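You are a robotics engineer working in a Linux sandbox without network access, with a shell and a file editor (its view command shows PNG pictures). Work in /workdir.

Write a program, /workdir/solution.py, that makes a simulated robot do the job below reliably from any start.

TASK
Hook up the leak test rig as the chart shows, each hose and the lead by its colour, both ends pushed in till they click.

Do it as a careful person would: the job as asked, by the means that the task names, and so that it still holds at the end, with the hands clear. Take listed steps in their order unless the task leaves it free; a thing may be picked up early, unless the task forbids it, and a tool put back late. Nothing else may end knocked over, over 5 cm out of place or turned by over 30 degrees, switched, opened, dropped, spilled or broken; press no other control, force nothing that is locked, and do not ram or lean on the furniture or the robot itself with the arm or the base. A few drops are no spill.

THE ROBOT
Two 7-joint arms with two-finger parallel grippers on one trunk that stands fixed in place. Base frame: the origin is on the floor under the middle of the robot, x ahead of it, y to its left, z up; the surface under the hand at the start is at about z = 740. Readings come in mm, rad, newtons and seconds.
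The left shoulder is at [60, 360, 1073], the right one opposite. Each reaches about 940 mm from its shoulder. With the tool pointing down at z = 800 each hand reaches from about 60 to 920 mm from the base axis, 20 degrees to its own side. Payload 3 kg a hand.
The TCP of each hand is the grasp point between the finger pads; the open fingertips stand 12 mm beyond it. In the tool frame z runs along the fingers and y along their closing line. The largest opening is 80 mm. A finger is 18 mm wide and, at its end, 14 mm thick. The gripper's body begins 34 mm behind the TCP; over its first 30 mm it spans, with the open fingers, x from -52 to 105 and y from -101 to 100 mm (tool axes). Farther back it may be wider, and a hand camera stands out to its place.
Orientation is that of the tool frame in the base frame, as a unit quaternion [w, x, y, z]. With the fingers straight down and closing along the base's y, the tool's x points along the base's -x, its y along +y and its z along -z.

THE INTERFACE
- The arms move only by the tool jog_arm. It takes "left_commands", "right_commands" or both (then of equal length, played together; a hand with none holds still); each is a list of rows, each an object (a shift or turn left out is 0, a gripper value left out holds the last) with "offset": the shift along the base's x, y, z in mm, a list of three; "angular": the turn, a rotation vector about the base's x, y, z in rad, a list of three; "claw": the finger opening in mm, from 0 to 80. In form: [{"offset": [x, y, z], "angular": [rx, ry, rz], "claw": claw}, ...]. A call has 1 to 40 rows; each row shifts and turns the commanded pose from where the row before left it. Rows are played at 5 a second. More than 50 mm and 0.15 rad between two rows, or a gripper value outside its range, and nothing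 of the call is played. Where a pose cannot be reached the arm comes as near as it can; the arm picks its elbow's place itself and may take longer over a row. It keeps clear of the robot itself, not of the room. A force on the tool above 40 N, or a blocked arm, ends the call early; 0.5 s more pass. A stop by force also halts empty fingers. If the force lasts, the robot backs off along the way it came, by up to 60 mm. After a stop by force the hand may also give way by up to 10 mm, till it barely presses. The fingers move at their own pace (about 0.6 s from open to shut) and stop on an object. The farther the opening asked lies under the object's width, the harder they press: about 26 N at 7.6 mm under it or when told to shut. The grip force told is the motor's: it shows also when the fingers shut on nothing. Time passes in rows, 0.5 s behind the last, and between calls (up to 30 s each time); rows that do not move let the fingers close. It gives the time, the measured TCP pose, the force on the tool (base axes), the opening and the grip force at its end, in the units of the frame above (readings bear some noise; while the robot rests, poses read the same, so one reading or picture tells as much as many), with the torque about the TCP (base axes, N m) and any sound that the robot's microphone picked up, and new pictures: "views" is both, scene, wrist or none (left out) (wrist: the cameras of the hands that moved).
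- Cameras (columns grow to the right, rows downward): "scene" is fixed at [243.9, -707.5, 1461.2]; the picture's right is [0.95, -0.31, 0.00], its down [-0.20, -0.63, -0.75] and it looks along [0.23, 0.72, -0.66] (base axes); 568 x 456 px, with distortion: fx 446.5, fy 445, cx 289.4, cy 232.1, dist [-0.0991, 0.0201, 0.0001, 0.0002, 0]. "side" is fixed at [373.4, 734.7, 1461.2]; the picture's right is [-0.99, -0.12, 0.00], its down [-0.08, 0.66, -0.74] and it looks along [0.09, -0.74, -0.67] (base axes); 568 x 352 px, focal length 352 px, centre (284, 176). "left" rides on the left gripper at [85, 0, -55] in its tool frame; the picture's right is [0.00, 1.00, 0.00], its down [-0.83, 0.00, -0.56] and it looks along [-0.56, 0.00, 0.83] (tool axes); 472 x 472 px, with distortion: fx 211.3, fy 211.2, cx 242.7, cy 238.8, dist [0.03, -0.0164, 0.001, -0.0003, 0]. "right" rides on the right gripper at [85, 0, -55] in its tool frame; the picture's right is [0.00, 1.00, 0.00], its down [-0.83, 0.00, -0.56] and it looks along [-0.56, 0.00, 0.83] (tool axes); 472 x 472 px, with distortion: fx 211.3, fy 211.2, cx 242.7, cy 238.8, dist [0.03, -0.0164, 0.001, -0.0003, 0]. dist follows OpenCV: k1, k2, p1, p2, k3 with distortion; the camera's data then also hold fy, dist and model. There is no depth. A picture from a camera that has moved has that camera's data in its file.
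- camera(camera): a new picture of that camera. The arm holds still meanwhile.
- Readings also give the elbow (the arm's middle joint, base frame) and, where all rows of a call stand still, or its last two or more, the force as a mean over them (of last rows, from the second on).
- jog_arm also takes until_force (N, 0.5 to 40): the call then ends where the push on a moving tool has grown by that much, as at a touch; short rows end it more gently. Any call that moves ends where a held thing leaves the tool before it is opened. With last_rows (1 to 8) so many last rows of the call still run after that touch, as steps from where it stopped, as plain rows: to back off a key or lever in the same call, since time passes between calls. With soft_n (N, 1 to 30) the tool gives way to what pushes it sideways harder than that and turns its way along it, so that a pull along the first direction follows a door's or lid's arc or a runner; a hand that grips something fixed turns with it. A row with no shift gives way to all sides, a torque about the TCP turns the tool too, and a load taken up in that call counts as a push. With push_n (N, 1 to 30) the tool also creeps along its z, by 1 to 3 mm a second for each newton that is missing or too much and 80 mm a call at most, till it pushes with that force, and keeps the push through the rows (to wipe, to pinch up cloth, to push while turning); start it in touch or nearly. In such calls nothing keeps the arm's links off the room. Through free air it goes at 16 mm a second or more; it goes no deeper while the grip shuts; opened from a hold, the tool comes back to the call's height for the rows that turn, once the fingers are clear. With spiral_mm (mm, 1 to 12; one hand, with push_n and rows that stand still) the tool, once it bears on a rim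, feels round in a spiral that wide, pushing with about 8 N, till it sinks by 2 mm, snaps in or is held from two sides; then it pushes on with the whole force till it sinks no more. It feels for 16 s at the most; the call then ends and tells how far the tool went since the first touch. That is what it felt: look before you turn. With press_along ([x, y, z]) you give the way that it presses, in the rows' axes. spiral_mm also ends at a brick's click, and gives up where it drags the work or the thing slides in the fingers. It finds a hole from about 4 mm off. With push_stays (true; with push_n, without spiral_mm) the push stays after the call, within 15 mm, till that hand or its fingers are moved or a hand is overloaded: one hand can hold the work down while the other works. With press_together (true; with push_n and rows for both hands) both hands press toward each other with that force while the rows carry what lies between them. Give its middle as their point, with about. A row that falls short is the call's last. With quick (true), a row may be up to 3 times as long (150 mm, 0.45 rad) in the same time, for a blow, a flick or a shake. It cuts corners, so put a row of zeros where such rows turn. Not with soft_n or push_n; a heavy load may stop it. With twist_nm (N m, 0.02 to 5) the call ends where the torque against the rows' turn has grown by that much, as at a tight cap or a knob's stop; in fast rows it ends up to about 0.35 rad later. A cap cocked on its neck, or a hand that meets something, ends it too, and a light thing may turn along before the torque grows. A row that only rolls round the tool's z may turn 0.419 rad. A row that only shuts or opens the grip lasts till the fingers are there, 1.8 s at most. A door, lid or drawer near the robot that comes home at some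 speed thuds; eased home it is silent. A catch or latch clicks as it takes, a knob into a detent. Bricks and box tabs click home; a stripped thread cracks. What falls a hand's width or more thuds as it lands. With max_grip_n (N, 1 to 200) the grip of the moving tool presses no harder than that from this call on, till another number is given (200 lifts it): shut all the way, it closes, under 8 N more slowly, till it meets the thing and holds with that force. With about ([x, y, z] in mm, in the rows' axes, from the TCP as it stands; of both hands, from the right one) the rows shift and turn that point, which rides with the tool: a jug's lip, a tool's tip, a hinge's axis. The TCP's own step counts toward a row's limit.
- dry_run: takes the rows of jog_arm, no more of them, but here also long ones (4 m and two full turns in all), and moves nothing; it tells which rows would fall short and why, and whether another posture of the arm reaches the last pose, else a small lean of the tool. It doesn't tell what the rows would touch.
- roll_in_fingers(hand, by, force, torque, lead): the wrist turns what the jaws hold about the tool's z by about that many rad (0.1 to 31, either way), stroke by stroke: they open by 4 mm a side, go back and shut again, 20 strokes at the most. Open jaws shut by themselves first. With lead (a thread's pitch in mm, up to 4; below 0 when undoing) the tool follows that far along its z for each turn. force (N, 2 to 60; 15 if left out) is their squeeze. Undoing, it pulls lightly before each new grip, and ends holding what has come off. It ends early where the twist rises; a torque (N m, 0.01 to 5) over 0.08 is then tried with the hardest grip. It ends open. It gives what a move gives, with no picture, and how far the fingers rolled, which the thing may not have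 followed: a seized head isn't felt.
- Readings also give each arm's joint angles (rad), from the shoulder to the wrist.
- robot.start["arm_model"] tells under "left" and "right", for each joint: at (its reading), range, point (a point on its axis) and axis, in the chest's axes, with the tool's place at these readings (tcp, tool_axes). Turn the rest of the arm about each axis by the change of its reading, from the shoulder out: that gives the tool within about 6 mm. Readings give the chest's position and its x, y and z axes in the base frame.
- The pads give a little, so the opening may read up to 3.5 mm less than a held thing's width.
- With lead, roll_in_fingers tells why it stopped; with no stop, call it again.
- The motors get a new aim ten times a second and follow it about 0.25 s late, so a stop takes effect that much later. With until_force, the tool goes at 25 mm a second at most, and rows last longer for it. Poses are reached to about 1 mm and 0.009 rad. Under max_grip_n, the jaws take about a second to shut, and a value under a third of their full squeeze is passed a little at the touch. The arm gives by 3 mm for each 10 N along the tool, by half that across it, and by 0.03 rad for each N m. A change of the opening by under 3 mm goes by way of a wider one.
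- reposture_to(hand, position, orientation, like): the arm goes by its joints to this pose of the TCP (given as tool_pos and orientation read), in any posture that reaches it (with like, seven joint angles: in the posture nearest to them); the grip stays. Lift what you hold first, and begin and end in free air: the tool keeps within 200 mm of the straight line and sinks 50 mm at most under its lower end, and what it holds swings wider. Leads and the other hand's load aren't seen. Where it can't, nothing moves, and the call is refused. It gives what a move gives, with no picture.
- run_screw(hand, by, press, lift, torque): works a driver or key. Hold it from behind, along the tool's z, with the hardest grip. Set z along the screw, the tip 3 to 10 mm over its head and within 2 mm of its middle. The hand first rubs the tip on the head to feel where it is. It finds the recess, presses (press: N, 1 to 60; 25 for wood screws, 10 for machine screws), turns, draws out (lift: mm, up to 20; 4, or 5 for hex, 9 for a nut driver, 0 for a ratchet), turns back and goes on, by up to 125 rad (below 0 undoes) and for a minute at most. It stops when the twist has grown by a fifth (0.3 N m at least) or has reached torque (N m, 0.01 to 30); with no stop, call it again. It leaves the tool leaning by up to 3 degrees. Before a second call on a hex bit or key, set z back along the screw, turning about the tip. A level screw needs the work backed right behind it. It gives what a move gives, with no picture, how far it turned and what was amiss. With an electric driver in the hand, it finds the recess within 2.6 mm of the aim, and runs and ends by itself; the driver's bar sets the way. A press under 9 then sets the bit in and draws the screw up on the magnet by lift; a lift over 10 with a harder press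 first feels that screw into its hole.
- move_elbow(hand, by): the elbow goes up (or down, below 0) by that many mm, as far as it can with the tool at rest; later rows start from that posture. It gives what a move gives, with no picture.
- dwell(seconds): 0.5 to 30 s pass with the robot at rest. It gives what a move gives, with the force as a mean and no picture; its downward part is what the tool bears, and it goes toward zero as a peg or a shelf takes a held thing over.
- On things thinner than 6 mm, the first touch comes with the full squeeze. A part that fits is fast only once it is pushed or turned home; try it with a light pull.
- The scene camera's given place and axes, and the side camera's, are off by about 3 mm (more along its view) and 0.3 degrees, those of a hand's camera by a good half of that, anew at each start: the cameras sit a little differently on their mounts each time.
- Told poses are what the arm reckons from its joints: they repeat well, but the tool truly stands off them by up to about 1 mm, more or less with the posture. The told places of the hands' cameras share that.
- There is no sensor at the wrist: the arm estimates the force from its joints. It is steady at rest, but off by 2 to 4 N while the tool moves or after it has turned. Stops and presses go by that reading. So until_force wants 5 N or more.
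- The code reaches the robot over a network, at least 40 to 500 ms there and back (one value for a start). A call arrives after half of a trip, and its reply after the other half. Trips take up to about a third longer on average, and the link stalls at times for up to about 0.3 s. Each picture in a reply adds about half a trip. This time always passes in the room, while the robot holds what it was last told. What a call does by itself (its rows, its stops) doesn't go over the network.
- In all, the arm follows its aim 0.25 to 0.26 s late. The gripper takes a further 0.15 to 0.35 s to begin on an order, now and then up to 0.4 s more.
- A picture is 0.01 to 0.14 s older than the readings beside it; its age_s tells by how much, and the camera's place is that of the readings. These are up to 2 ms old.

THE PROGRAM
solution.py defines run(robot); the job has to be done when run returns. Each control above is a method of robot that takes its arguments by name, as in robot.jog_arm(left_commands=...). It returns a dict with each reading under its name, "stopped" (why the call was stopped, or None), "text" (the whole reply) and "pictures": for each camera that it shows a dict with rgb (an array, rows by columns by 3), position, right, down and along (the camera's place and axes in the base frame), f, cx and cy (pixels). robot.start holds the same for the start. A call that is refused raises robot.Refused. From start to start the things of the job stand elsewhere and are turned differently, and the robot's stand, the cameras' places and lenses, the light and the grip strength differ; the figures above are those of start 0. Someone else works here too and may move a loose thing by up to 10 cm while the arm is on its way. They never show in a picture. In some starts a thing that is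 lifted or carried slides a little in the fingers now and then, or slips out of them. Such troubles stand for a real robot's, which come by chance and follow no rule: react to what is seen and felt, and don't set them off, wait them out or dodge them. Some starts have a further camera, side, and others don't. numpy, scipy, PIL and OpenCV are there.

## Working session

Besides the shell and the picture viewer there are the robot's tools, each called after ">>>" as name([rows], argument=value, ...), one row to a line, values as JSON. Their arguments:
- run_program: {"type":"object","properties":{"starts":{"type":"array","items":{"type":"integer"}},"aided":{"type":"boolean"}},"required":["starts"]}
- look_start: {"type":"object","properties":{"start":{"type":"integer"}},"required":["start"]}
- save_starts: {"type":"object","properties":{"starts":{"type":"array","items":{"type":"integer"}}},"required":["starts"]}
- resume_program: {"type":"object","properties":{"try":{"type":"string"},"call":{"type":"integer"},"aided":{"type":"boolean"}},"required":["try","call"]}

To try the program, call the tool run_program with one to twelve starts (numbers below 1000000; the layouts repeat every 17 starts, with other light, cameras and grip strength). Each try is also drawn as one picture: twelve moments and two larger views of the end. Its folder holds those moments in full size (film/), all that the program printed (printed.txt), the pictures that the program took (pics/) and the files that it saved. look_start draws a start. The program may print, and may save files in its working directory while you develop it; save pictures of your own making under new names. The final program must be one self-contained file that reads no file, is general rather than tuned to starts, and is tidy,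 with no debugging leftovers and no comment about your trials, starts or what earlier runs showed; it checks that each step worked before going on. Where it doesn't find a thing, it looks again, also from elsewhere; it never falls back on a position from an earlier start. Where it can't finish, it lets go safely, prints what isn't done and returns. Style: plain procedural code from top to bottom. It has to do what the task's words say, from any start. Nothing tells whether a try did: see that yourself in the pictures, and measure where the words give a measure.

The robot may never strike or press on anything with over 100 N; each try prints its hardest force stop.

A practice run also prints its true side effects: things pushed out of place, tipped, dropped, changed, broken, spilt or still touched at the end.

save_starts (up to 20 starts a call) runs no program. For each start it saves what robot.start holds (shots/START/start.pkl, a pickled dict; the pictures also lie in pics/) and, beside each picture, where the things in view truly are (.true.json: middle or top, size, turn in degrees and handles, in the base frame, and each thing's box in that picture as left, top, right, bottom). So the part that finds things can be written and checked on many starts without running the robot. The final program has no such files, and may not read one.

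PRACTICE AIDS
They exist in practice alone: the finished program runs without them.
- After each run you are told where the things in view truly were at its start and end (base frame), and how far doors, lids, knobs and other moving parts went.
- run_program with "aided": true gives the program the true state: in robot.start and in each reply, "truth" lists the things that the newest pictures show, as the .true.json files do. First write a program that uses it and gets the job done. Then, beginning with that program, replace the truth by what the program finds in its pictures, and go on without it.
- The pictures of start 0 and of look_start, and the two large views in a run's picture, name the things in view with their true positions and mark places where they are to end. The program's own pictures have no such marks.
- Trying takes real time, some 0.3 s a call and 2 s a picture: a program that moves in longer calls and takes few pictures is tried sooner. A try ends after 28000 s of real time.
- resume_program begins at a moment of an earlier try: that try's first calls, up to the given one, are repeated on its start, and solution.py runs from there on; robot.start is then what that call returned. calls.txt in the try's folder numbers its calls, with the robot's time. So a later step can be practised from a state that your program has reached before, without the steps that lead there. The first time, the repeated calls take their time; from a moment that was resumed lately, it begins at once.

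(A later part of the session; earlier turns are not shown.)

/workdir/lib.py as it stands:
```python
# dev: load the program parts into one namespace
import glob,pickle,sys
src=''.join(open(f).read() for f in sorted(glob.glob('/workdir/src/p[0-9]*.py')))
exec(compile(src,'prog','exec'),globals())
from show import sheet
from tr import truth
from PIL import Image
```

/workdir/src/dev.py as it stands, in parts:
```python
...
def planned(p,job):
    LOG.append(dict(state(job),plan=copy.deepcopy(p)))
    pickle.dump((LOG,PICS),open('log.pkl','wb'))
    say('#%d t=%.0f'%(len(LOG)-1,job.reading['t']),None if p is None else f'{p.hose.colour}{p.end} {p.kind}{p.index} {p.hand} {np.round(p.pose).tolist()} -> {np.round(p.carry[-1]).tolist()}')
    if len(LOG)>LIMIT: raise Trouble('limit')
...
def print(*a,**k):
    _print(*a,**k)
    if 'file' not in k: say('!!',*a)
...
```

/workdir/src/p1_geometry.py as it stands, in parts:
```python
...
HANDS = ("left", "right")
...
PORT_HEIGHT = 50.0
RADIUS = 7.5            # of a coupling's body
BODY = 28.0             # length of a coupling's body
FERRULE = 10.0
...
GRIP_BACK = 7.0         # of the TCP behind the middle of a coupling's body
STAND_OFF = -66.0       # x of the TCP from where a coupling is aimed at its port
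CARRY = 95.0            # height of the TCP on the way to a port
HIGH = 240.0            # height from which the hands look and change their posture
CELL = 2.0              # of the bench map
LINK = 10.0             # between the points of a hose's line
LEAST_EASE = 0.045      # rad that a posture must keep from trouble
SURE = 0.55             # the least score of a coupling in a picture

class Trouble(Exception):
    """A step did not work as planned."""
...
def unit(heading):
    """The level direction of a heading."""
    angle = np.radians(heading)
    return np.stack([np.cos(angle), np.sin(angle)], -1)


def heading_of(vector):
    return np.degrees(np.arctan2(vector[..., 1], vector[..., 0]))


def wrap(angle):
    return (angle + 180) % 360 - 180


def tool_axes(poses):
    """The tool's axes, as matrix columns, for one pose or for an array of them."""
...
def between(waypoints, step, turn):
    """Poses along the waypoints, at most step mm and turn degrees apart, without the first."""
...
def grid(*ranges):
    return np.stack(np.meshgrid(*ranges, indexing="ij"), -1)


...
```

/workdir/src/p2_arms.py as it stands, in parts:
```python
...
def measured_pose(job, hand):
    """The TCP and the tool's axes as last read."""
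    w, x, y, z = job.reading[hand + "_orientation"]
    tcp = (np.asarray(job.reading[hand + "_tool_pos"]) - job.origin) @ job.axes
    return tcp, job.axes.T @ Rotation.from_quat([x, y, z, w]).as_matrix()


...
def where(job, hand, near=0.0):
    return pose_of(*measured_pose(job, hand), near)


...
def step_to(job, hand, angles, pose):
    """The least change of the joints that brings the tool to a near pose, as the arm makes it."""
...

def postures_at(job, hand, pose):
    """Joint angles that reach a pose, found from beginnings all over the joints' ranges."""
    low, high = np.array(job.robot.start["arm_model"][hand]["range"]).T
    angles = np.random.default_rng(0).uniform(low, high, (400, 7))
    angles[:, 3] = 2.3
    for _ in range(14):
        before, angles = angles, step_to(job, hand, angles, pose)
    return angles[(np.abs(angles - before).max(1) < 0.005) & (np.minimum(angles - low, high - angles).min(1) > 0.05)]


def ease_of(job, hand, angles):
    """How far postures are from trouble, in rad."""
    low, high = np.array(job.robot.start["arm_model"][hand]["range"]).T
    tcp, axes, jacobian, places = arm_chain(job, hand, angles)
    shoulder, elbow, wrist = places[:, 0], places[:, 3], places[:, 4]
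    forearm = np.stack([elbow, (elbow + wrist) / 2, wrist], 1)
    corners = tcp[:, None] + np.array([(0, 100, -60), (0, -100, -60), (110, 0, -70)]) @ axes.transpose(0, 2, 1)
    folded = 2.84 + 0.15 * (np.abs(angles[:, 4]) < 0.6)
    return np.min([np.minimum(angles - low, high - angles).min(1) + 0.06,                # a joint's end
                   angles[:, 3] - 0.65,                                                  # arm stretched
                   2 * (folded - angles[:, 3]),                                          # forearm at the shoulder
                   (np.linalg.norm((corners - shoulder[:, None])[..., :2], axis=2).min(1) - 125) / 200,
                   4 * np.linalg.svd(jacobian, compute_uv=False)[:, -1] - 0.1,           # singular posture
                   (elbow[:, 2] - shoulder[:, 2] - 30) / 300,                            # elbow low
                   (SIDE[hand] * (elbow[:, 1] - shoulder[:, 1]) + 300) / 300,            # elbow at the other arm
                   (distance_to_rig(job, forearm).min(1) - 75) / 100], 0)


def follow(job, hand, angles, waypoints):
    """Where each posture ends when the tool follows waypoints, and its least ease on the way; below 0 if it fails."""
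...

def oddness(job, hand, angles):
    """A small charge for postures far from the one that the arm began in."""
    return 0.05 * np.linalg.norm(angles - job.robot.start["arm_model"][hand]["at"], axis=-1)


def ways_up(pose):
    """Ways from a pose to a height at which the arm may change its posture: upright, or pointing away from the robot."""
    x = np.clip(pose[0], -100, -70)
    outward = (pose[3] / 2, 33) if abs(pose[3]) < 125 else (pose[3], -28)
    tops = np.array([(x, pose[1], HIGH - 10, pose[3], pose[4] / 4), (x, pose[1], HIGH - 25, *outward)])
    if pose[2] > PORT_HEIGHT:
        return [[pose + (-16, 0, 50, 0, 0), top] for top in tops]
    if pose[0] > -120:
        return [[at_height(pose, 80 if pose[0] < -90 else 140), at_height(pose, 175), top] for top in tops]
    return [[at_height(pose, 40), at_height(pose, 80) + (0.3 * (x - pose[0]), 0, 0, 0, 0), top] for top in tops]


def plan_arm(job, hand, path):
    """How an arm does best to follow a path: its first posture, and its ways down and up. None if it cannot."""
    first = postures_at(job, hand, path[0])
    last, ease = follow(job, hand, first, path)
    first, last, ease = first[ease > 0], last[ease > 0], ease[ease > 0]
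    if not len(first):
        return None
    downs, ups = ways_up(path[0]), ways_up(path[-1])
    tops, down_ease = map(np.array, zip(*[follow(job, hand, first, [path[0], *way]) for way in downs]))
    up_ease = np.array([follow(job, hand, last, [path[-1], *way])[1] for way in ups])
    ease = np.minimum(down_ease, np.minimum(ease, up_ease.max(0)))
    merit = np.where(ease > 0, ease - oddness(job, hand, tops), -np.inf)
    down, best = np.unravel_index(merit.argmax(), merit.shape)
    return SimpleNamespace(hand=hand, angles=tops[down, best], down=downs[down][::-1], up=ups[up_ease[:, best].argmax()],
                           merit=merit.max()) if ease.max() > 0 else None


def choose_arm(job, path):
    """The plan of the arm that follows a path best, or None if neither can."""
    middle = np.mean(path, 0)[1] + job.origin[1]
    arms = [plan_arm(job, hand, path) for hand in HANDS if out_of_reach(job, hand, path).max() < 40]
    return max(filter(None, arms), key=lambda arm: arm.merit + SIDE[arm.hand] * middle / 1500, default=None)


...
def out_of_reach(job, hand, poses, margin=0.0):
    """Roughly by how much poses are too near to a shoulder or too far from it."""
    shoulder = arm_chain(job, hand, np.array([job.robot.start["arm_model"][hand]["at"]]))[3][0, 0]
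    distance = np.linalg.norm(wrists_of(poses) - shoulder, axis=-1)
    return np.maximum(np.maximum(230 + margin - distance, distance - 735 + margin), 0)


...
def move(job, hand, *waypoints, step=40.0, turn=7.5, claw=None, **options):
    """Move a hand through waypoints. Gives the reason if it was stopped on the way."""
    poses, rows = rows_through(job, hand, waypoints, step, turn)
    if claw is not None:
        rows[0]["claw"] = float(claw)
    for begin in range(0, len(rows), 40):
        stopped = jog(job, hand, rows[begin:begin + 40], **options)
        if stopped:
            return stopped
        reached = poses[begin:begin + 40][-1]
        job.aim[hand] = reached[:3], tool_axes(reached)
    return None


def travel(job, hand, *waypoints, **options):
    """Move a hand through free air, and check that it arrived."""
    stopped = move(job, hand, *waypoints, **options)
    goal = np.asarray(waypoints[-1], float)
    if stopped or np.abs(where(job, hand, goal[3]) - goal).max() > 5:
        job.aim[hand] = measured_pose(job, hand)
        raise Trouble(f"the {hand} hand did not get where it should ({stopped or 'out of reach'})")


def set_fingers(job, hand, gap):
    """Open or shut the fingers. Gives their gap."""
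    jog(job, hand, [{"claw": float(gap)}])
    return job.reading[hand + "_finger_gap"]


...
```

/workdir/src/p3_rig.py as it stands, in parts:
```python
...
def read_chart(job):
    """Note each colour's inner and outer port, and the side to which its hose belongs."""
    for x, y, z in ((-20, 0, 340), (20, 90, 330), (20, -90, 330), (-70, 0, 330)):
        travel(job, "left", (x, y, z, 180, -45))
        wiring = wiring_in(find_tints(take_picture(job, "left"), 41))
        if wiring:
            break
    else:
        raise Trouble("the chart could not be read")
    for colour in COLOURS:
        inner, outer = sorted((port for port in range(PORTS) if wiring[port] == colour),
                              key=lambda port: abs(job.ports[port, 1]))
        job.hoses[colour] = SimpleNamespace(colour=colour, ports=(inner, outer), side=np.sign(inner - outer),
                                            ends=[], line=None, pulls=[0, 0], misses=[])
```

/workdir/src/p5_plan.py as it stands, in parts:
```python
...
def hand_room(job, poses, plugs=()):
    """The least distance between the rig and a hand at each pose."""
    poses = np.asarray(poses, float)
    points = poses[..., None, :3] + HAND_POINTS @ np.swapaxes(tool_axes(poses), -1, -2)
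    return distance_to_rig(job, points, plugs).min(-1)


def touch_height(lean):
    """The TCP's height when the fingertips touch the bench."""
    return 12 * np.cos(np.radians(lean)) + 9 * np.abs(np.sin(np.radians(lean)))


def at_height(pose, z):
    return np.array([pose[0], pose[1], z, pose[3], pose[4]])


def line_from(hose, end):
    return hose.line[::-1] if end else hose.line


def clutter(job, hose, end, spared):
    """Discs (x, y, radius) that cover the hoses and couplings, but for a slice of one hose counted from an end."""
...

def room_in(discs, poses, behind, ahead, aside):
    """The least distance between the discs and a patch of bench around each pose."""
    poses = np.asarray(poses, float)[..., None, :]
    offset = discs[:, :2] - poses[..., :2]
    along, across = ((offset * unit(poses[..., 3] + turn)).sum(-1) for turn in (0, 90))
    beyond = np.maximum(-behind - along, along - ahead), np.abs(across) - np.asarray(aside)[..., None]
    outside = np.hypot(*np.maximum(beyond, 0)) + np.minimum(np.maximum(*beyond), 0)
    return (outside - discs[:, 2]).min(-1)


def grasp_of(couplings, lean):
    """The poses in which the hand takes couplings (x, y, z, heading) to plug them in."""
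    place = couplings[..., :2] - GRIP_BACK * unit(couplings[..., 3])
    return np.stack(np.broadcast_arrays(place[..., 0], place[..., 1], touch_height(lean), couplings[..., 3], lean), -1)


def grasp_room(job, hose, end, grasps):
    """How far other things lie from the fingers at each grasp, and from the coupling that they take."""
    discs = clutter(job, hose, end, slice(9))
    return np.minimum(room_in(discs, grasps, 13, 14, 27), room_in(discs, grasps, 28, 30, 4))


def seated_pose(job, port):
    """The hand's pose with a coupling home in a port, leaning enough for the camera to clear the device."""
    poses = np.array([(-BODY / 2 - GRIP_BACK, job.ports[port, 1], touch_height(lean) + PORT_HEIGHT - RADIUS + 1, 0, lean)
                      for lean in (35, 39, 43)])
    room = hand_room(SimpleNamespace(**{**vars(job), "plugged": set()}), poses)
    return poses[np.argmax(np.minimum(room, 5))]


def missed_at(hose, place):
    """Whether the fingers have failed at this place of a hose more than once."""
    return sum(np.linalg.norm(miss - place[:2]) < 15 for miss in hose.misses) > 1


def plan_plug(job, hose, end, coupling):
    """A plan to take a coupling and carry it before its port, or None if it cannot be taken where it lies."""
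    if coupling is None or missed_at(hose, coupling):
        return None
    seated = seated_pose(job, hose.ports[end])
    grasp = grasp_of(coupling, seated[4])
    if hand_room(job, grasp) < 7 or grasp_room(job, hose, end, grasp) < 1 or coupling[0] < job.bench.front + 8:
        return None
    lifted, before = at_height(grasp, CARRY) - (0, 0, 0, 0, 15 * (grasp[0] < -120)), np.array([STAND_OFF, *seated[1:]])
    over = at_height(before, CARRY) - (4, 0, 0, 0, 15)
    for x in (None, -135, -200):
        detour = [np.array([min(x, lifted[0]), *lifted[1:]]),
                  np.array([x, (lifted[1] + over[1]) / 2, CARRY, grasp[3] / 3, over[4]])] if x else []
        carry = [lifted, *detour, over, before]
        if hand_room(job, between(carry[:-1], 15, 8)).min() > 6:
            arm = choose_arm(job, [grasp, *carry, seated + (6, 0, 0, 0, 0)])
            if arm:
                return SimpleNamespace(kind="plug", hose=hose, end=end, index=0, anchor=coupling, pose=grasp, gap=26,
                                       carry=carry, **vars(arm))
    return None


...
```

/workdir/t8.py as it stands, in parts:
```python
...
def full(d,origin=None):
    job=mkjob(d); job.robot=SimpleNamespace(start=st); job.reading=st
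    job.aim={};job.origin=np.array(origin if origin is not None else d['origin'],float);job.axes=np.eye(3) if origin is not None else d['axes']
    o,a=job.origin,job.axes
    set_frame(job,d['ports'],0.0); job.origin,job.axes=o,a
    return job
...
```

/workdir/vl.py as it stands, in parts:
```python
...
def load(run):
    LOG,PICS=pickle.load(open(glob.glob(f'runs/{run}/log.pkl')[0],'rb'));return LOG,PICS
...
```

View /workdir/v/a.png

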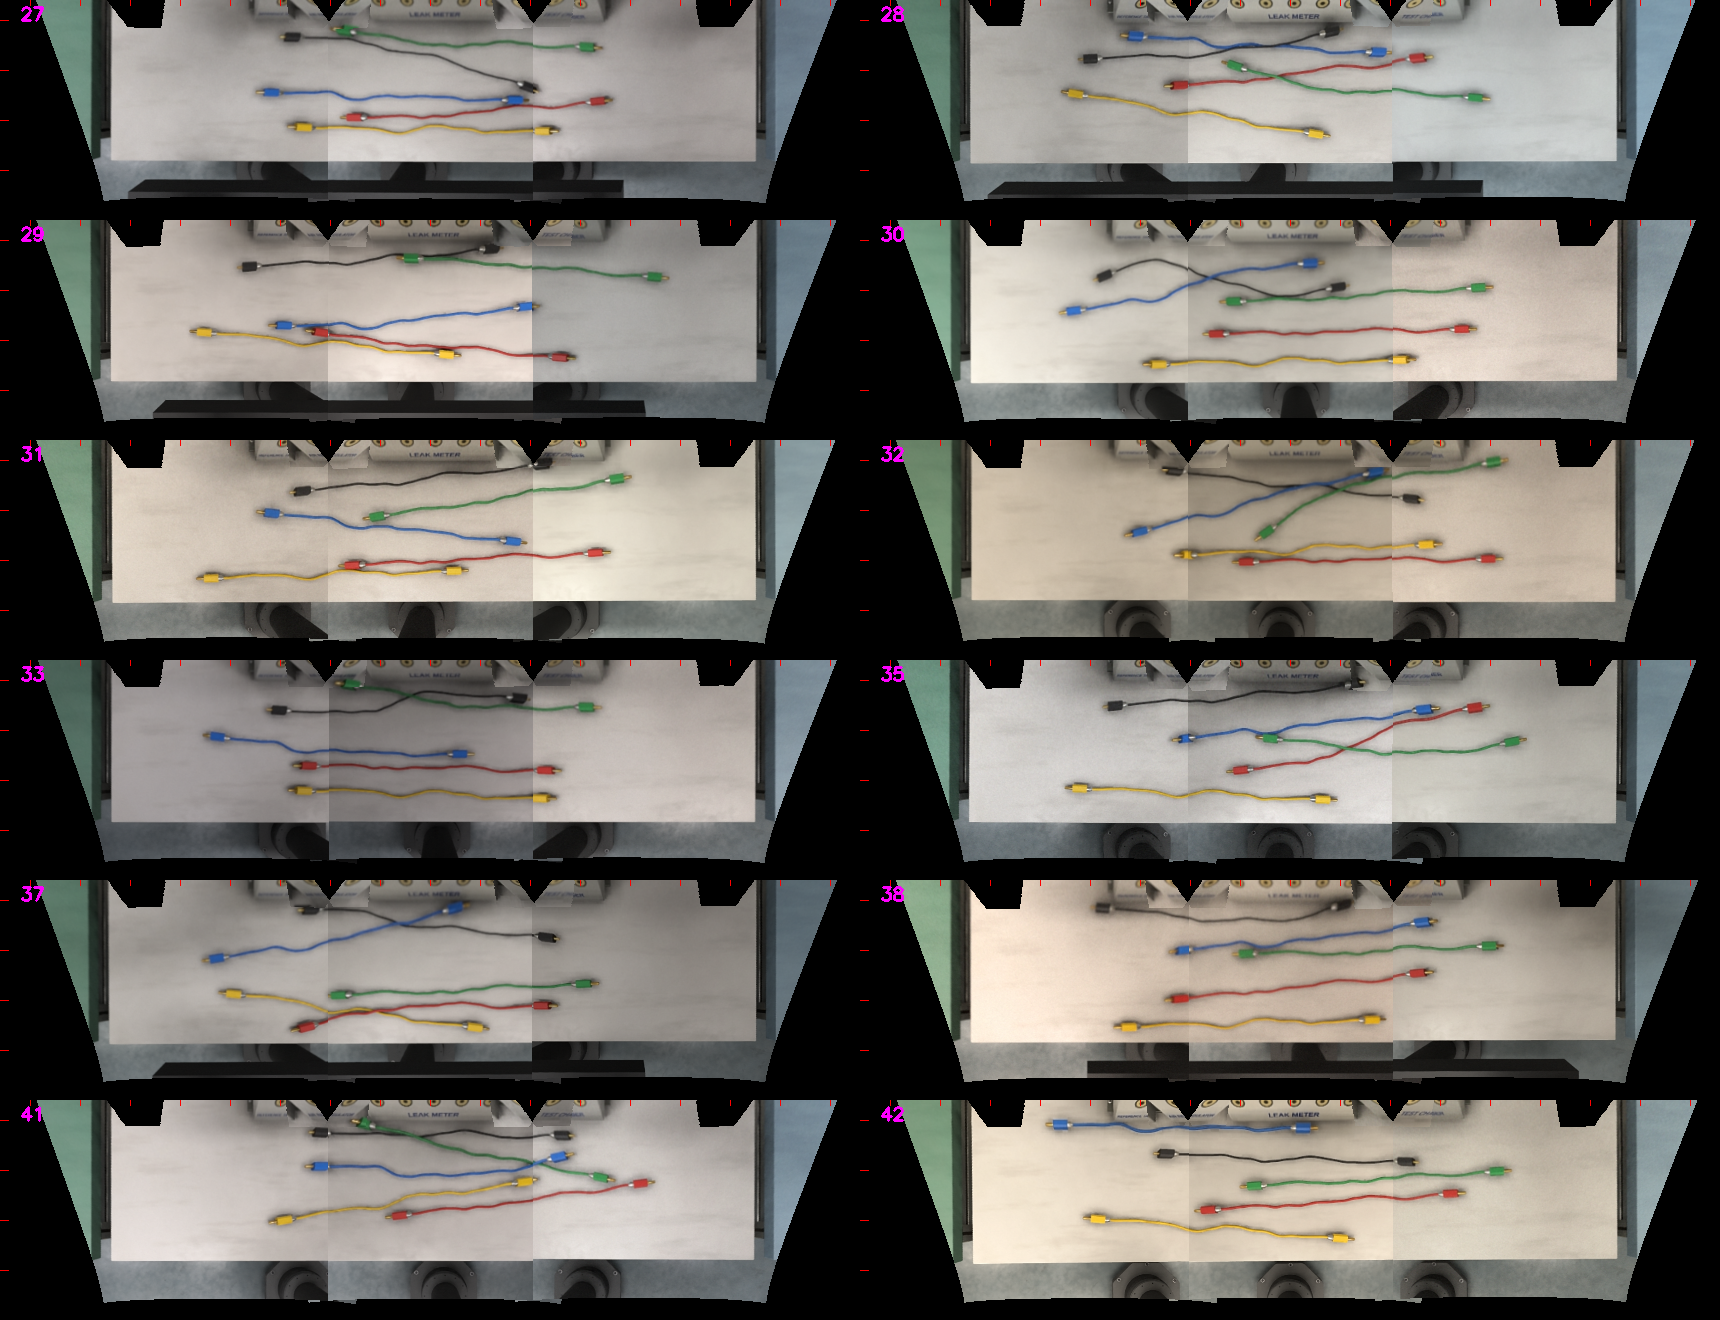

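```bash
cd /workdir && cp -r src src_v1 && python - <<'E'
import re
p='src/p2_arms.py';s=open(p).read()
old=s[s.index('def postures_at'):s.index('def ease_of')]
new='''def postures_at(job, hand, pose):
    """Joint angles that reach a pose, found from beginnings all over the joints' ranges."""
    low, high = np.array(job.robot.start["arm_model"][hand]["range"]).T
    angles = job.random.uniform(low, high, (400, 7))
    angles[:, 3] = 2.3
    for _ in range(14):
        before, angles = angles, step_to(job, hand, angles, pose)
    angles = angles[(np.abs(angles - before).max(1) < 0.005) & (np.minimum(angles - low, high - angles).min(1) > 0.05)]
    return angles[np.unique(np.round(angles / 0.15), axis=0, return_index=True)[1]]


'''
s=s.replace(old,new)
old=s[s.index('def oddness'):s.index('def choose_arm')]
new='''def oddness(job, hand, angles):
    """A small charge for postures far from the one that the arm began in, and a large one near those that failed."""
    charge = 0.05 * np.linalg.norm(angles - job.robot.start["arm_model"][hand]["at"], axis=-1)
    return charge + sum(0.3 * np.exp(-2 * ((angles - failed) ** 2).sum(-1)) for failed in job.failed[hand])


def ways_up(job, pose):
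    """Ways from a pose to a height at which the arm may change its posture, the plainest first."""
    x, y, z, heading, lean = pose
    over = np.clip(x, -100, -70)
    if z > PORT_HEIGHT:
        rise = [pose + (-16, 0, 50, 0, 0)]
    elif x > -120:
        rise = [at_height(pose, 80 if x < -90 else 140), at_height(pose, 175)]
    else:
        rise = [at_height(pose, 40), at_height(pose, 80) + (0.3 * (over - x), 0, 0, 0, 0)]
    away = (heading / 2, 33) if abs(heading) < 125 else (heading, -28)
    tops = [[(over, y, HIGH - 10, heading, lean / 4)], [(over, y, HIGH - 20, *away)]]
    for aside, turn in product((0, 130, -130), ((0, 50), (60, 15), (-60, 15))):
        tops.append([(-25, y + aside, height, *turn) for height in (HIGH - 25, HIGH + 10)])
    ways = (np.array([*rise, *top]) for top in tops if abs(top[0][3] - heading) < 130)
    return (way for way in ways if hand_room(job, between(way, 20, 10)).min() > min(5, hand_room(job, pose) - 1))


def best_ways_up(job, hand, angles, pose):
    """For each posture at a pose: the first way up that it can follow, its posture at the top, and its ease."""
    ways, tops, ease = [None] * len(angles), angles.copy(), np.full(len(angles), -1.0)
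    for way in ways_up(job, pose):
        left = np.flatnonzero(ease < 0.1)
        if len(left) <= len(angles) / 3:
            break
        for number, top, value in zip(left, *follow(job, hand, angles[left], [pose, *way])):
            if value > ease[number]:
                ways[number], tops[number], ease[number] = way, top, value
    return ways, tops, ease


def plan_arm(job, hand, path):
    """How an arm does best to follow a path: its first posture, and its ways down and up. None if it cannot."""
    first = postures_at(job, hand, path[0])
    last, ease = follow(job, hand, first, path)
    first, last, ease = first[ease > 0], last[ease > 0], ease[ease > 0]
    if not len(first):
        return None
    downs, tops, down_ease = best_ways_up(job, hand, first, path[0])
    ups, _, up_ease = best_ways_up(job, hand, last, path[-1])
    ease = np.min([down_ease, ease, up_ease], 0)
    merit = np.where(ease > 0, ease - oddness(job, hand, tops), -np.inf)
    best = merit.argmax()
    if ease[best] <= 0:
        return None
    return SimpleNamespace(hand=hand, angles=tops[best], down=downs[best][::-1], up=ups[best], merit=merit[best])


'''
s=s.replace(old,new)
s=s.replace('''        reached = poses[begin:begin + 40][-1]
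        job.aim[hand] = reached[:3], tool_axes(reached)
''','''        goal = poses[begin:begin + 40][-1]
        if np.abs(where(job, hand, goal[3]) - goal).max() > 5:
            job.aim[hand] = measured_pose(job, hand)
            return "it fell short"
        job.aim[hand] = goal[:3], tool_axes(goal)
''')
old=s[s.index('def travel'):s.index('def set_fingers')]
new='''def travel(job, hand, *waypoints, **options):
    """Move a hand through free air, and check that it arrived."""
    stopped = move(job, hand, *waypoints, **options)
    if stopped:
        raise Trouble(f"the {hand} hand did not get where it should ({stopped})")


'''
s=s.replace(old,new)
open(p,'w').write(s)

p='src/p1_geometry.py';s=open(p).read()
s=s.replace('STAND_OFF = -66.0       # x of the TCP from where a coupling is aimed at its port','STAND_OFF = -52.0       # x of the TCP from where a coupling is aimed at its port')
s=s.replace('LINK = 10.0             # between the points of a hose\'s line\n','LINK = 10.0             # between the points of a hose\'s line\nRODS = 12               # in the chain that stands for a hose when a move is weighed\n')
open(p,'w').write(s)
p='src/p3_rig.py';s=open(p).read()
s=s.replace('ends=[], line=None, pulls=[0, 0], misses=[])','ends=[], line=None, pulls=[], misses=[])')
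open(p,'w').write(s)

p='src/p5_plan.py';s=open(p).read()
head=s[:s.index('def line_from')]
room_in=s[s.index('def room_in'):s.index('def grasp_room')]
new=head+'''def clutter(job, hose, index, span):
    """Discs (x, y, radius) that cover the hoses and couplings, but for a span of points round an index on one hose."""
    discs = [np.array([(1e4, 1e4, 0.0)])]
    for other in job.hoses.values():
        if other.line is None:
            continue
        kept = (np.abs(np.arange(len(other.line)) - index) > span) | (other is not hose)
        discs.append(np.insert(other.line[kept], 2, 4.0, 1))
        for pose, counts in zip(other.ends, kept[[0, -1]]):
            if pose is not None and counts:
                along = np.array([-7, 0, 7, 19, 26])
                discs.append(np.column_stack([pose[:2] + along[:, None] * unit(pose[3]), (9, 9, 9, 4, 4)]))
    return np.vstack(discs)


'''+room_in+'''def grasp_room(job, hose, end, grasps):
    """How far other things lie from the fingers at each grasp, and from the coupling that they take."""
    discs = clutter(job, hose, end * (len(hose.line) - 1), 8)
    return np.minimum(room_in(discs, grasps, 13, 14, 27), room_in(discs, grasps, 28, 30, 4))


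def seated_poses(job, port):
    """The hand's poses with a coupling home in a port, at up to two leans that let the camera clear the device."""
    poses = np.array([(-BODY / 2 - GRIP_BACK, job.ports[port, 1], touch_height(lean) + PORT_HEIGHT - RADIUS + 1, 0, lean)
                      for lean in (35, 20, 39, 43)])
    room = hand_room(SimpleNamespace(**{**vars(job), "plugged": set()}), poses)
    return poses[room >= min(5, room.max())][:2]


def missed_at(hose, kind, place):
    """Whether a kind of hold has failed more than once at this place of a hose."""
    return sum(missed == kind and np.linalg.norm(spot[:2] - place[:2]) < 15 for missed, spot in hose.misses) > 1


def plan_carry(job, port, coupling):
    """How an arm takes a coupling and carries it before a port, or None if neither can."""
    for seated, upright in product(seated_poses(job, port), (15, 0, 30)):
        grasp = grasp_of(coupling, seated[4])
        if hand_room(job, grasp) < 7 or coupling[0] < job.bench.front + 8:
            continue
        lifted, before = at_height(grasp, CARRY) - (0, 0, 0, 0, upright * (grasp[0] < -115)), np.array([STAND_OFF, *seated[1:]])
        over = at_height(before, CARRY) - (4, 0, 0, 0, upright)
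        detours = [[np.array([min(x, lifted[0]), *lifted[1:]]),
                    np.array([x, (lifted[1] + over[1]) / 2, CARRY, grasp[3] / 3, over[4]])] for x in (-135, -200)]
        carries = [[lifted, *detour, over, before] for detour in ([], *detours)]
        for carry in [carry for carry in carries if hand_room(job, between([grasp, *carry], 15, 8)).min() > 6][:1]:
            arm = choose_arm(job, [grasp, *carry, seated + (6, 0, 0, 0, 0)])
            if arm:
                return SimpleNamespace(pose=grasp, carry=carry, **vars(arm))
    return None


def spot_of(port, coupling):
    """A key for roughly how a coupling lies."""
    return port, *np.round(coupling[[0, 1, 3]] / (24, 50, 25))


def can_carry(job, port, coupling):
    """Whether a coupling that lies about so can be carried to a port."""
    spot = spot_of(port, coupling)
    if spot not in job.spots:
        job.spots[spot] = plan_carry(job, port, coupling) is not None
    return job.spots[spot]


def plan_plug(job, hose, end):
    """A plan to plug in an end of a hose, or None if its coupling cannot be taken where it lies."""
    coupling = hose.ends[end]
    if coupling is None or missed_at(hose, "plug", coupling) or grasp_room(job, hose, end, grasp_of(coupling, 35)) < 1:
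        return None
    carry = plan_carry(job, hose.ports[end], coupling)
    job.spots[spot_of(hose.ports[end], coupling)] = carry is not None
    return carry and SimpleNamespace(kind="plug", hose=hose, end=end, anchor=coupling, gap=26, **vars(carry))


def holds_at(job, hose, index):
    """The ways to get hold of a hose at a point, best first: by the coupling, pinched, or raked from behind."""
    line, holds = hose.line, []

    def add(kind, anchor, place, turn, lean, gap, cost):
        pose = np.array([*place, touch_height(lean), wrap(turn), lean])
        if anchor[0] < job.bench.front + 8 or missed_at(hose, kind, anchor):
            return
        room, free = hand_room(job, pose), room_in(discs, pose, 11, 11, gap / 2 + 14)
        if room > (4 if kind == "rake" else 7) and free > 1:
            holds.append(SimpleNamespace(kind=kind, hose=hose, index=index, anchor=anchor, pose=pose, gap=gap,
                                         cost=cost + 2 * max(9 - free, 0) + max(15 - room, 0)))

    if index in (0, len(line) - 1):
        discs, coupling = clutter(job, hose, index, 7), hose.ends[index > 0]
        for skew, flip, lean in product((0, 25, -25), (0, 180), (0, 35)) if coupling is not None else ():
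            turn = coupling[3] + skew + flip
            add("coupling", coupling, coupling[:2] - lean / 12 * unit(turn), turn, lean, 26 + abs(skew) / 2,
                abs(skew) / 2 + lean / 10)
    else:
        discs = clutter(job, hose, index, 4)
        anchor = np.array([*line[index], 3, heading_of(line[index - 2] - line[index + 2])])
        for skew, flip in product((0, 20, -20, 40, -40), (0, 180)):
            add("pinch", anchor, line[index], anchor[3] + skew + flip, 0, 16 + abs(skew) / 2.2, 10 + abs(skew) / 2)
        if line[index, 0] > -110 and abs(unit(anchor[3])[0]) < 0.6:
            for turn, lean, behind in ((180, -24, 12), (0, 35, 10), (0, 43, 9)):
                add("rake", anchor, (line[index - 2:index + 3, 0].max() + behind, line[index, 1]), turn, lean, 0, 45)
    return sorted(holds, key=lambda hold: hold.cost)


def holds_for(job, hose):
    """The best hold that an arm can reach on each stretch of a hose, but not close to a plugged end."""
    first, last = (17 if port in job.plugged else 5 for port in hose.ports)
    inner = np.arange(first, len(hose.line) - last, 2)
    for stretch in [[0], [len(hose.line) - 1], *np.split(inner, range(3, len(inner), 3))]:
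        holds = sorted((hold for index in stretch for hold in holds_at(job, hose, index)), key=lambda hold: hold.cost)
        for hold in holds[:4] + holds[4::4]:
            if choose_arm(job, [hold.pose, hold.pose + (0, 0, 10, 0, 0)]):
                hold.cost += 25 * sum(abs(hold.index - index) < 8 for index in hose.pulls[-4:])
                yield hold
                break


def moves_for(job, hold):
    """Some moves (x, y, turn) worth weighing for a hold."""
    hose, (x, y) = hold.hose, hold.anchor[:2]
    if hold.kind == "rake":
        return grid(np.arange(-125, -170, -10) - x, [0.0], [0.0]).reshape(-1, 3)
    moves = job.random.uniform((job.bench.front + 38 - x, -170, -70), (-60 - x, 170, 70), (500, 3))
    if hold.index > len(hose.line) / 2 and hose.ports[0] not in job.plugged:
        moves[::2, 1] += 300 * hose.side
    for port, length in zip(hose.ports, (hold.index, len(hose.line) - hold.index)):
        if port in job.plugged:
            plug = job.ports[port, :2] - (BODY + FERRULE, 0)
            slack = max(LINK * length - 80, np.linalg.norm(hold.anchor[:2] - plug))
            moves = moves[np.linalg.norm(hold.anchor[:2] + moves[:, :2] - plug, axis=1) <= slack]
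    drops = hold.pose + np.insert(moves, [2, 3], 0, 1)
    reach = np.min([out_of_reach(job, hand, drops) + out_of_reach(job, hand, hold.pose) for hand in HANDS], 0)
    return moves[(np.hypot(moves[:, 0], moves[:, 1]) > 20) & (reach < 10)]


def share_of(moves, share):
    """So much of moves (x, y, turn) as is done at a share of the way: the hose leaves the devices early."""
    early = np.where(moves[..., 0] < 0, min(1, 3 * share), share)
    return np.stack([moves[..., 0] * early, moves[..., 1] * share, moves[..., 2] * share], -1)


def chain_of(line):
    """The joints of the chain of rods that stands for a hose, as complex numbers."""
    return np.interp(np.linspace(0, len(line) - 1, RODS + 1), np.arange(len(line)), line @ (1, 1j))


def dragged(job, hold, moves):
    """Where a hose comes to lie for each move of a hold, taking it for a springy chain that rubs on the bench."""
    hose, start = hold.hose, chain_of(hold.hose.line)
    lengths, angles = np.abs(np.diff(start)), np.unwrap(np.angle(np.diff(start)))
    middle, at = hose.line[hold.index] @ (1, 1j), hold.index * RODS / (len(hose.line) - 1)
    held = [round(at)] if hold.kind == "rake" else min(int(at), RODS - 1) + np.arange(2)
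    tied = 5.0 * np.isin(np.arange(RODS + 1), [ends for port, ends in zip(hose.ports, ((0, 1), (RODS - 1, RODS)))
                                               if port in job.plugged])
    weight = np.r_[4, np.ones(RODS - 1), 4]
    lifted = 1 if hold.kind == "rake" else np.clip(np.abs(np.arange(RODS + 1) - at) / 1.5 - 0.5, 0.02, 1)
    stiffness, bend = 300 if hose.colour == "black" else 900, np.diff(np.eye(RODS + 2)[2:], axis=0)
    before_joint = np.tri(RODS + 1, RODS, -1)
    state = np.tile(np.r_[start[0].real, start[0].imag, angles], (len(moves), 1))
    chains = np.tile(start, (len(moves), 1))
    for share in np.arange(1, 9) / 6:
        before, goal, firm, rub = chains, np.where(tied > 0, start, chains), tied.copy(), weight
        if share <= 1:
            x, y, turn = share_of(moves, share).T[..., None]
            goal[:, held] = middle + x + 1j * y + (start[held] - middle) * np.exp(1j * np.radians(turn))
            firm[held], rub = 50, weight * lifted
        for least_slip in (10, 1):
            swings = 1j * before_joint * (lengths * np.exp(1j * state[:, 2:]))[:, None]
            jacobian = np.concatenate([np.broadcast_to([1, 1j], (len(moves), RODS + 1, 2)), swings], 2)
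            pull = jacobian.conj().transpose(0, 2, 1) * (firm + rub / (np.abs(chains - before) + least_slip))[:, None]
            spring = stiffness * (state @ bend.T - 0.3 * np.diff(angles)) @ bend
            state = state + np.linalg.solve((pull @ jacobian).real + stiffness * bend.T @ bend,
                                            (pull @ (goal - chains)[..., None]).real - spring[..., None])[..., 0]
            chains = state[:, :1] + 1j * state[:, 1:2] + (lengths * np.exp(1j * state[:, 2:])) @ before_joint.T
    return chains


def couplings_of(chains, end):
    """The poses of the couplings at one end of chains."""
    tip, inner = (chains[:, -1], chains[:, -2]) if end else (chains[:, 0], chains[:, 1])
    return np.column_stack([tip.real, tip.imag, np.full(len(tip), RADIUS + 1), np.degrees(np.angle(tip - inner))])


def waiting_hoses(job):
    """The hoses whose inner ends are still to be plugged in, from the outermost port inward."""
    return sorted((hose for hose in job.hoses.values() if hose.ports[0] not in job.plugged),
                  key=lambda hose: -abs(job.ports[hose.ports[0], 1]))


def room_to_take(job, hose, end, chains):
    """The hand's room at an end of each chain, once the inner ends that come before it are plugged in."""
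    ports = [other.ports[0] for other in waiting_hoses(job)]
    earlier = ports[:ports.index(hose.ports[end])] if hose.ports[end] in ports else []
    return hand_room(job, grasp_of(couplings_of(chains, end), seated_poses(job, hose.ports[end])[0][4]), earlier)


def astray_by(job, hose, chains):
    """How far each chain reaches past its inner port toward the other side's hoses."""
    return (hose.side * (job.ports[hose.ports[0], 1] - chains.imag)).max(1)


def end_cost(job, hose, end, chains):
    """How badly an end of each chain lies for being taken and plugged in."""
    seated = seated_poses(job, hose.ports[end])[0]
    grasps = grasp_of(couplings_of(chains, end), seated[4])
    hands = [hand for hand in HANDS if out_of_reach(job, hand, seated) < 5] or HANDS
    reach = [out_of_reach(job, hand, grasps, 35) + out_of_reach(job, hand, grasps + (0, 0, 80, 0, 0)) for hand in hands]
    return (3 * np.clip(18 - room_to_take(job, hose, end, chains), 0, 90)
            + 4 * np.clip(14 - grasp_room(job, hose, end, grasps), 0, 20) + np.min(reach, 0)
            + 0.1 * np.abs(grasps[:, 0] + 175) + 0.5 * np.maximum(np.abs(grasps[:, 3]) - 100, 0)
            + 0.15 * np.abs(grasps[:, 1] - seated[1] - hose.side * (20, 110)[end]))


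def lying_cost(job, hose, chains):
    """How badly each chain leaves a hose for being plugged in, and how much it is in the way of the others."""
    x, y, bench = chains.real, chains.imag, job.bench
    rods = np.diff(chains)
    points = np.concatenate([chains, chains[:, :-1] + rods / 3, chains[:, 1:] - rods / 3], 1)
    cost = (4 * np.maximum(bench.front + 35 - x, 0).max(1)
            + 4 * np.maximum(np.maximum(bench.right + 50 - y, y - bench.left + 50), 0).max(1)
            + 2 * np.maximum(x + 10, 0).max(1) + 15 * (np.angle(rods[:, 1:] / rods[:, :-1]) ** 2).sum(1))
    for other in job.hoses.values():
        for coupling in other.ends if other is not hose else ():
            if coupling is not None:
                cost += 2 * np.clip(38 - np.abs(points - coupling[:2] @ (1, 1j)).min(1), 0, 18)
    if hose.ports[0] in job.plugged:
        return cost + end_cost(job, hose, 1, chains)
    cost += end_cost(job, hose, 0, chains) + np.maximum(astray_by(job, hose, chains) - 10, 0)
    return cost if hose.ports[1] in job.plugged else cost + 0.15 * end_cost(job, hose, 1, chains)


def plan_pull(job, hose, gain):
    """A plan to move a hose so that it lies better by a gain, if possible so that it can be plugged in next."""
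    end, chain = int(hose.ports[0] in job.plugged), chain_of(hose.line)[None]
    port, options = hose.ports[end], {}
    present = lying_cost(job, hose, chain)[0]
    lying = couplings_of(chain, end)[0] if hose.ends[end] is None else hose.ends[end]
    stuck = 100 * (missed_at(hose, "plug", lying) or not can_carry(job, port, lying))
    for hold in holds_for(job, hose):
        moves = moves_for(job, hold)
        if not len(moves):
            continue
        chains = dragged(job, hold, moves)
        landing = room_in(clutter(job, hose, 0, np.inf), hold.pose + np.insert(moves, [2, 3], 0, 1), 11, 11, 27)
        costs = (lying_cost(job, hose, chains) + 0.05 * np.hypot(moves[:, 0], moves[:, 1]) + 0.1 * np.abs(moves[:, 2])
                 + 2 * np.clip(5 - landing, 0, 15))
        for cost, change, coupling in zip(costs, moves, couplings_of(chains, end)):
            key = hold.index, spot_of(port, coupling)
            if key not in options or cost < options[key][0]:
                options[key] = cost, hold, change, coupling
    options = sorted(options.values(), key=lambda option: option[0] + option[1].cost)
    hopeful = [option for option in options if job.spots.get(spot_of(port, option[3]), True)
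               and option[0] < min(present + stuck - gain, options[0][0] + 100)]
    helpful = [option for option in options if option[0] < present - gain]
    for number, (_, hold, change, coupling) in [*enumerate(hopeful[:30]), *enumerate(helpful[:20], 30)]:
        if number < 30 and not can_carry(job, port, coupling):
            continue
        lift = 0 if hold.kind == "rake" else 32
        carry = [hold.pose + np.insert(share_of(change, share), [2, 3], (lift, 0)) for share in (0, 1 / 3, 1)]
        path = [hold.pose, *carry, at_height(carry[-1], hold.pose[2])]
        arm = hand_room(job, between(path, 15, 8)).min() > 4 and choose_arm(job, path)
        if arm:
            return SimpleNamespace(**vars(hold), **vars(arm), carry=carry)
    return None


def plans_for(job):
    """The steps to try, the most urgent first; None stands for one that cannot be planned.

    First the hoses are drawn apart and away from the devices, so that none will have to be threaded round another.
    Then the inner ends are plugged in from the outermost port inward, and last the outer ends.
    """
    hoses = [hose for hose in job.hoses.values() if hose.line is not None and not job.plugged >= set(hose.ports)]
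    waiting = [hose for hose in waiting_hoses(job) if hose.line is not None]
    for hose in sorted(waiting, key=lambda hose: hose.line[:, 0].mean()):
        chain = chain_of(hose.line)[None]
        if len(hose.pulls) < 6 and (astray_by(job, hose, chain) > 60 + 20 * len(hose.pulls)
                                    or room_to_take(job, hose, 0, chain) < 8):
            yield plan_pull(job, hose, 25)
    for hose in waiting:
        yield plan_plug(job, hose, 0)
        if len(hose.pulls) < 10:
            yield plan_pull(job, hose, 15)
            for other in hoses:
                if other is not hose and np.linalg.norm(other.line - hose.line[0], axis=1).min() < 40:
                    yield plan_pull(job, other, 15)
    hoses.sort(key=lambda hose: abs(job.ports[hose.ports[1], 1]))
    for hose in hoses:
        if hose.ports[0] in job.plugged:
            yield plan_plug(job, hose, 1)
    for gain, hose in product((15, -60), sorted(hoses, key=lambda hose: len(hose.pulls))):
        yield plan_pull(job, hose, gain)


def next_plan(job):
    return next(filter(None, plans_for(job)), None)


'''
open(p,'w').write(new)
E
cat > t12.py <<'E'
from vl import *
import copy,time
START=pickle.load(open('shots/0/start.pkl','rb'))
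def job_of(s,start=START):
    job=SimpleNamespace(robot=SimpleNamespace(start=start),reading=start,origin=s['origin'],axes=s['axes'],ports=s['ports'],boxes=s['boxes'],bench=s['bench'],hoses=copy.deepcopy(s['hoses']),plugged=set(s['plugged']),random=np.random.default_rng(0),spots={},failed={h:[] for h in HANDS})
    return job
def describe(p):
    return 'None' if p is None else f'{p.hose.colour[:3]}:{p.kind[:4]}{p.end if p.kind=="plug" else p.index}{p.hand[0].upper()}'
E
cat > t18.py <<'E'
from t12 import *
LOG,PICS=load('011_start46');job=job_of(LOG[0])
print([seated_poses(job,p)[:,4].tolist() for p in range(10)])
def row(port,heads,Ys):
  for head in heads:
    o=f'{port} h{head:4d}: '
    for X in(-240,-200,-160,-125):
        for Y in Ys:
            p=plan_carry(job,port,np.array([X,Y,8.5,head]));o+=p.hand[0] if p else '.'
        o+=' | '
    print(o,flush=True)
for org in((509,-63,740),(509,-113,740),(509,86,740)):
    job.origin=np.array(org,float);print(org);t=time.time()
    org[1]<0 and row(9,(-110,-85,-55,-20),range(-240,-520,-80))
    org[1]>0 and row(0,(110,85,55,20),range(240,520,80))
    print(time.time()-t)
E
python t18.py
```

```text
[[43.0], [35.0, 39.0], [35.0, 39.0], [35.0, 39.0], [35.0, 39.0], [35.0, 39.0], [35.0, 39.0], [35.0], [35.0], [35.0]]
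(509, -63, 740)
9 h-110: ...r | ..rr | ...r | ...r | 
9 h -85: ...r | .rrr | .rrr | rrrr | 
9 h -55: .... | rr.. | rrrr | rrrr | 
9 h -20: .... | .... | .... | r..r | 
19.496992349624634
(509, -113, 740)
9 h-110: ..rr | ..rr | ..rr | ...r | 
9 h -85: ..rr | rrrr | rrrr | .rrr | 
9 h -55: .... | .... | rrrr | rrrr | 
9 h -20: ...r | ...r | ...r | ..rr | 
17.787280559539795
(509, 86, 740)
0 h 110: .... | .... | ...l | ...l | 
0 h  85: .... | .... | ...l | l.ll | 
0 h  55: .... | .... | ...l | ...l | 
0 h  20: .... | .... | ...l | ...l | 
13.339353322982788
```

```bash
cd /workdir && sed -i 's/return poses\[room >= min(5, room.max())\]\[:2\]/return poses[room >= min(4, room.max())][:2]/' src/p5_plan.py && python t18.py
```

```text
[[43.0], [35.0, 39.0], [35.0, 39.0], [35.0, 39.0], [35.0, 39.0], [35.0, 39.0], [35.0, 39.0], [35.0, 20.0], [35.0, 20.0], [35.0, 20.0]]
(509, -63, 740)
9 h-110: ...r | ..rr | ...r | ..rr | 
9 h -85: ...r | .rrr | .rrr | rrrr | 
9 h -55: .... | rrrr | rrrr | rrrr | 
9 h -20: .... | ...r | rr.r | rrrr | 
39.6276319026947
(509, -113, 740)
9 h-110: ..rr | ..rr | ..rr | ..rr | 
9 h -85: ..rr | rrrr | rrrr | .rrr | 
9 h -55: ...r | r.rr | rrrr | rrrr | 
9 h -20: ...r | ...r | r.rr | rrrr | 
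40.51682138442993
(509, 86, 740)
0 h 110: .... | .... | ...l | ...l | 
0 h  85: .... | .... | ...l | l.ll | 
0 h  55: .... | .... | ...l | ...l | 
0 h  20: .... | .... | ...l | ...l | 
16.793707132339478
```

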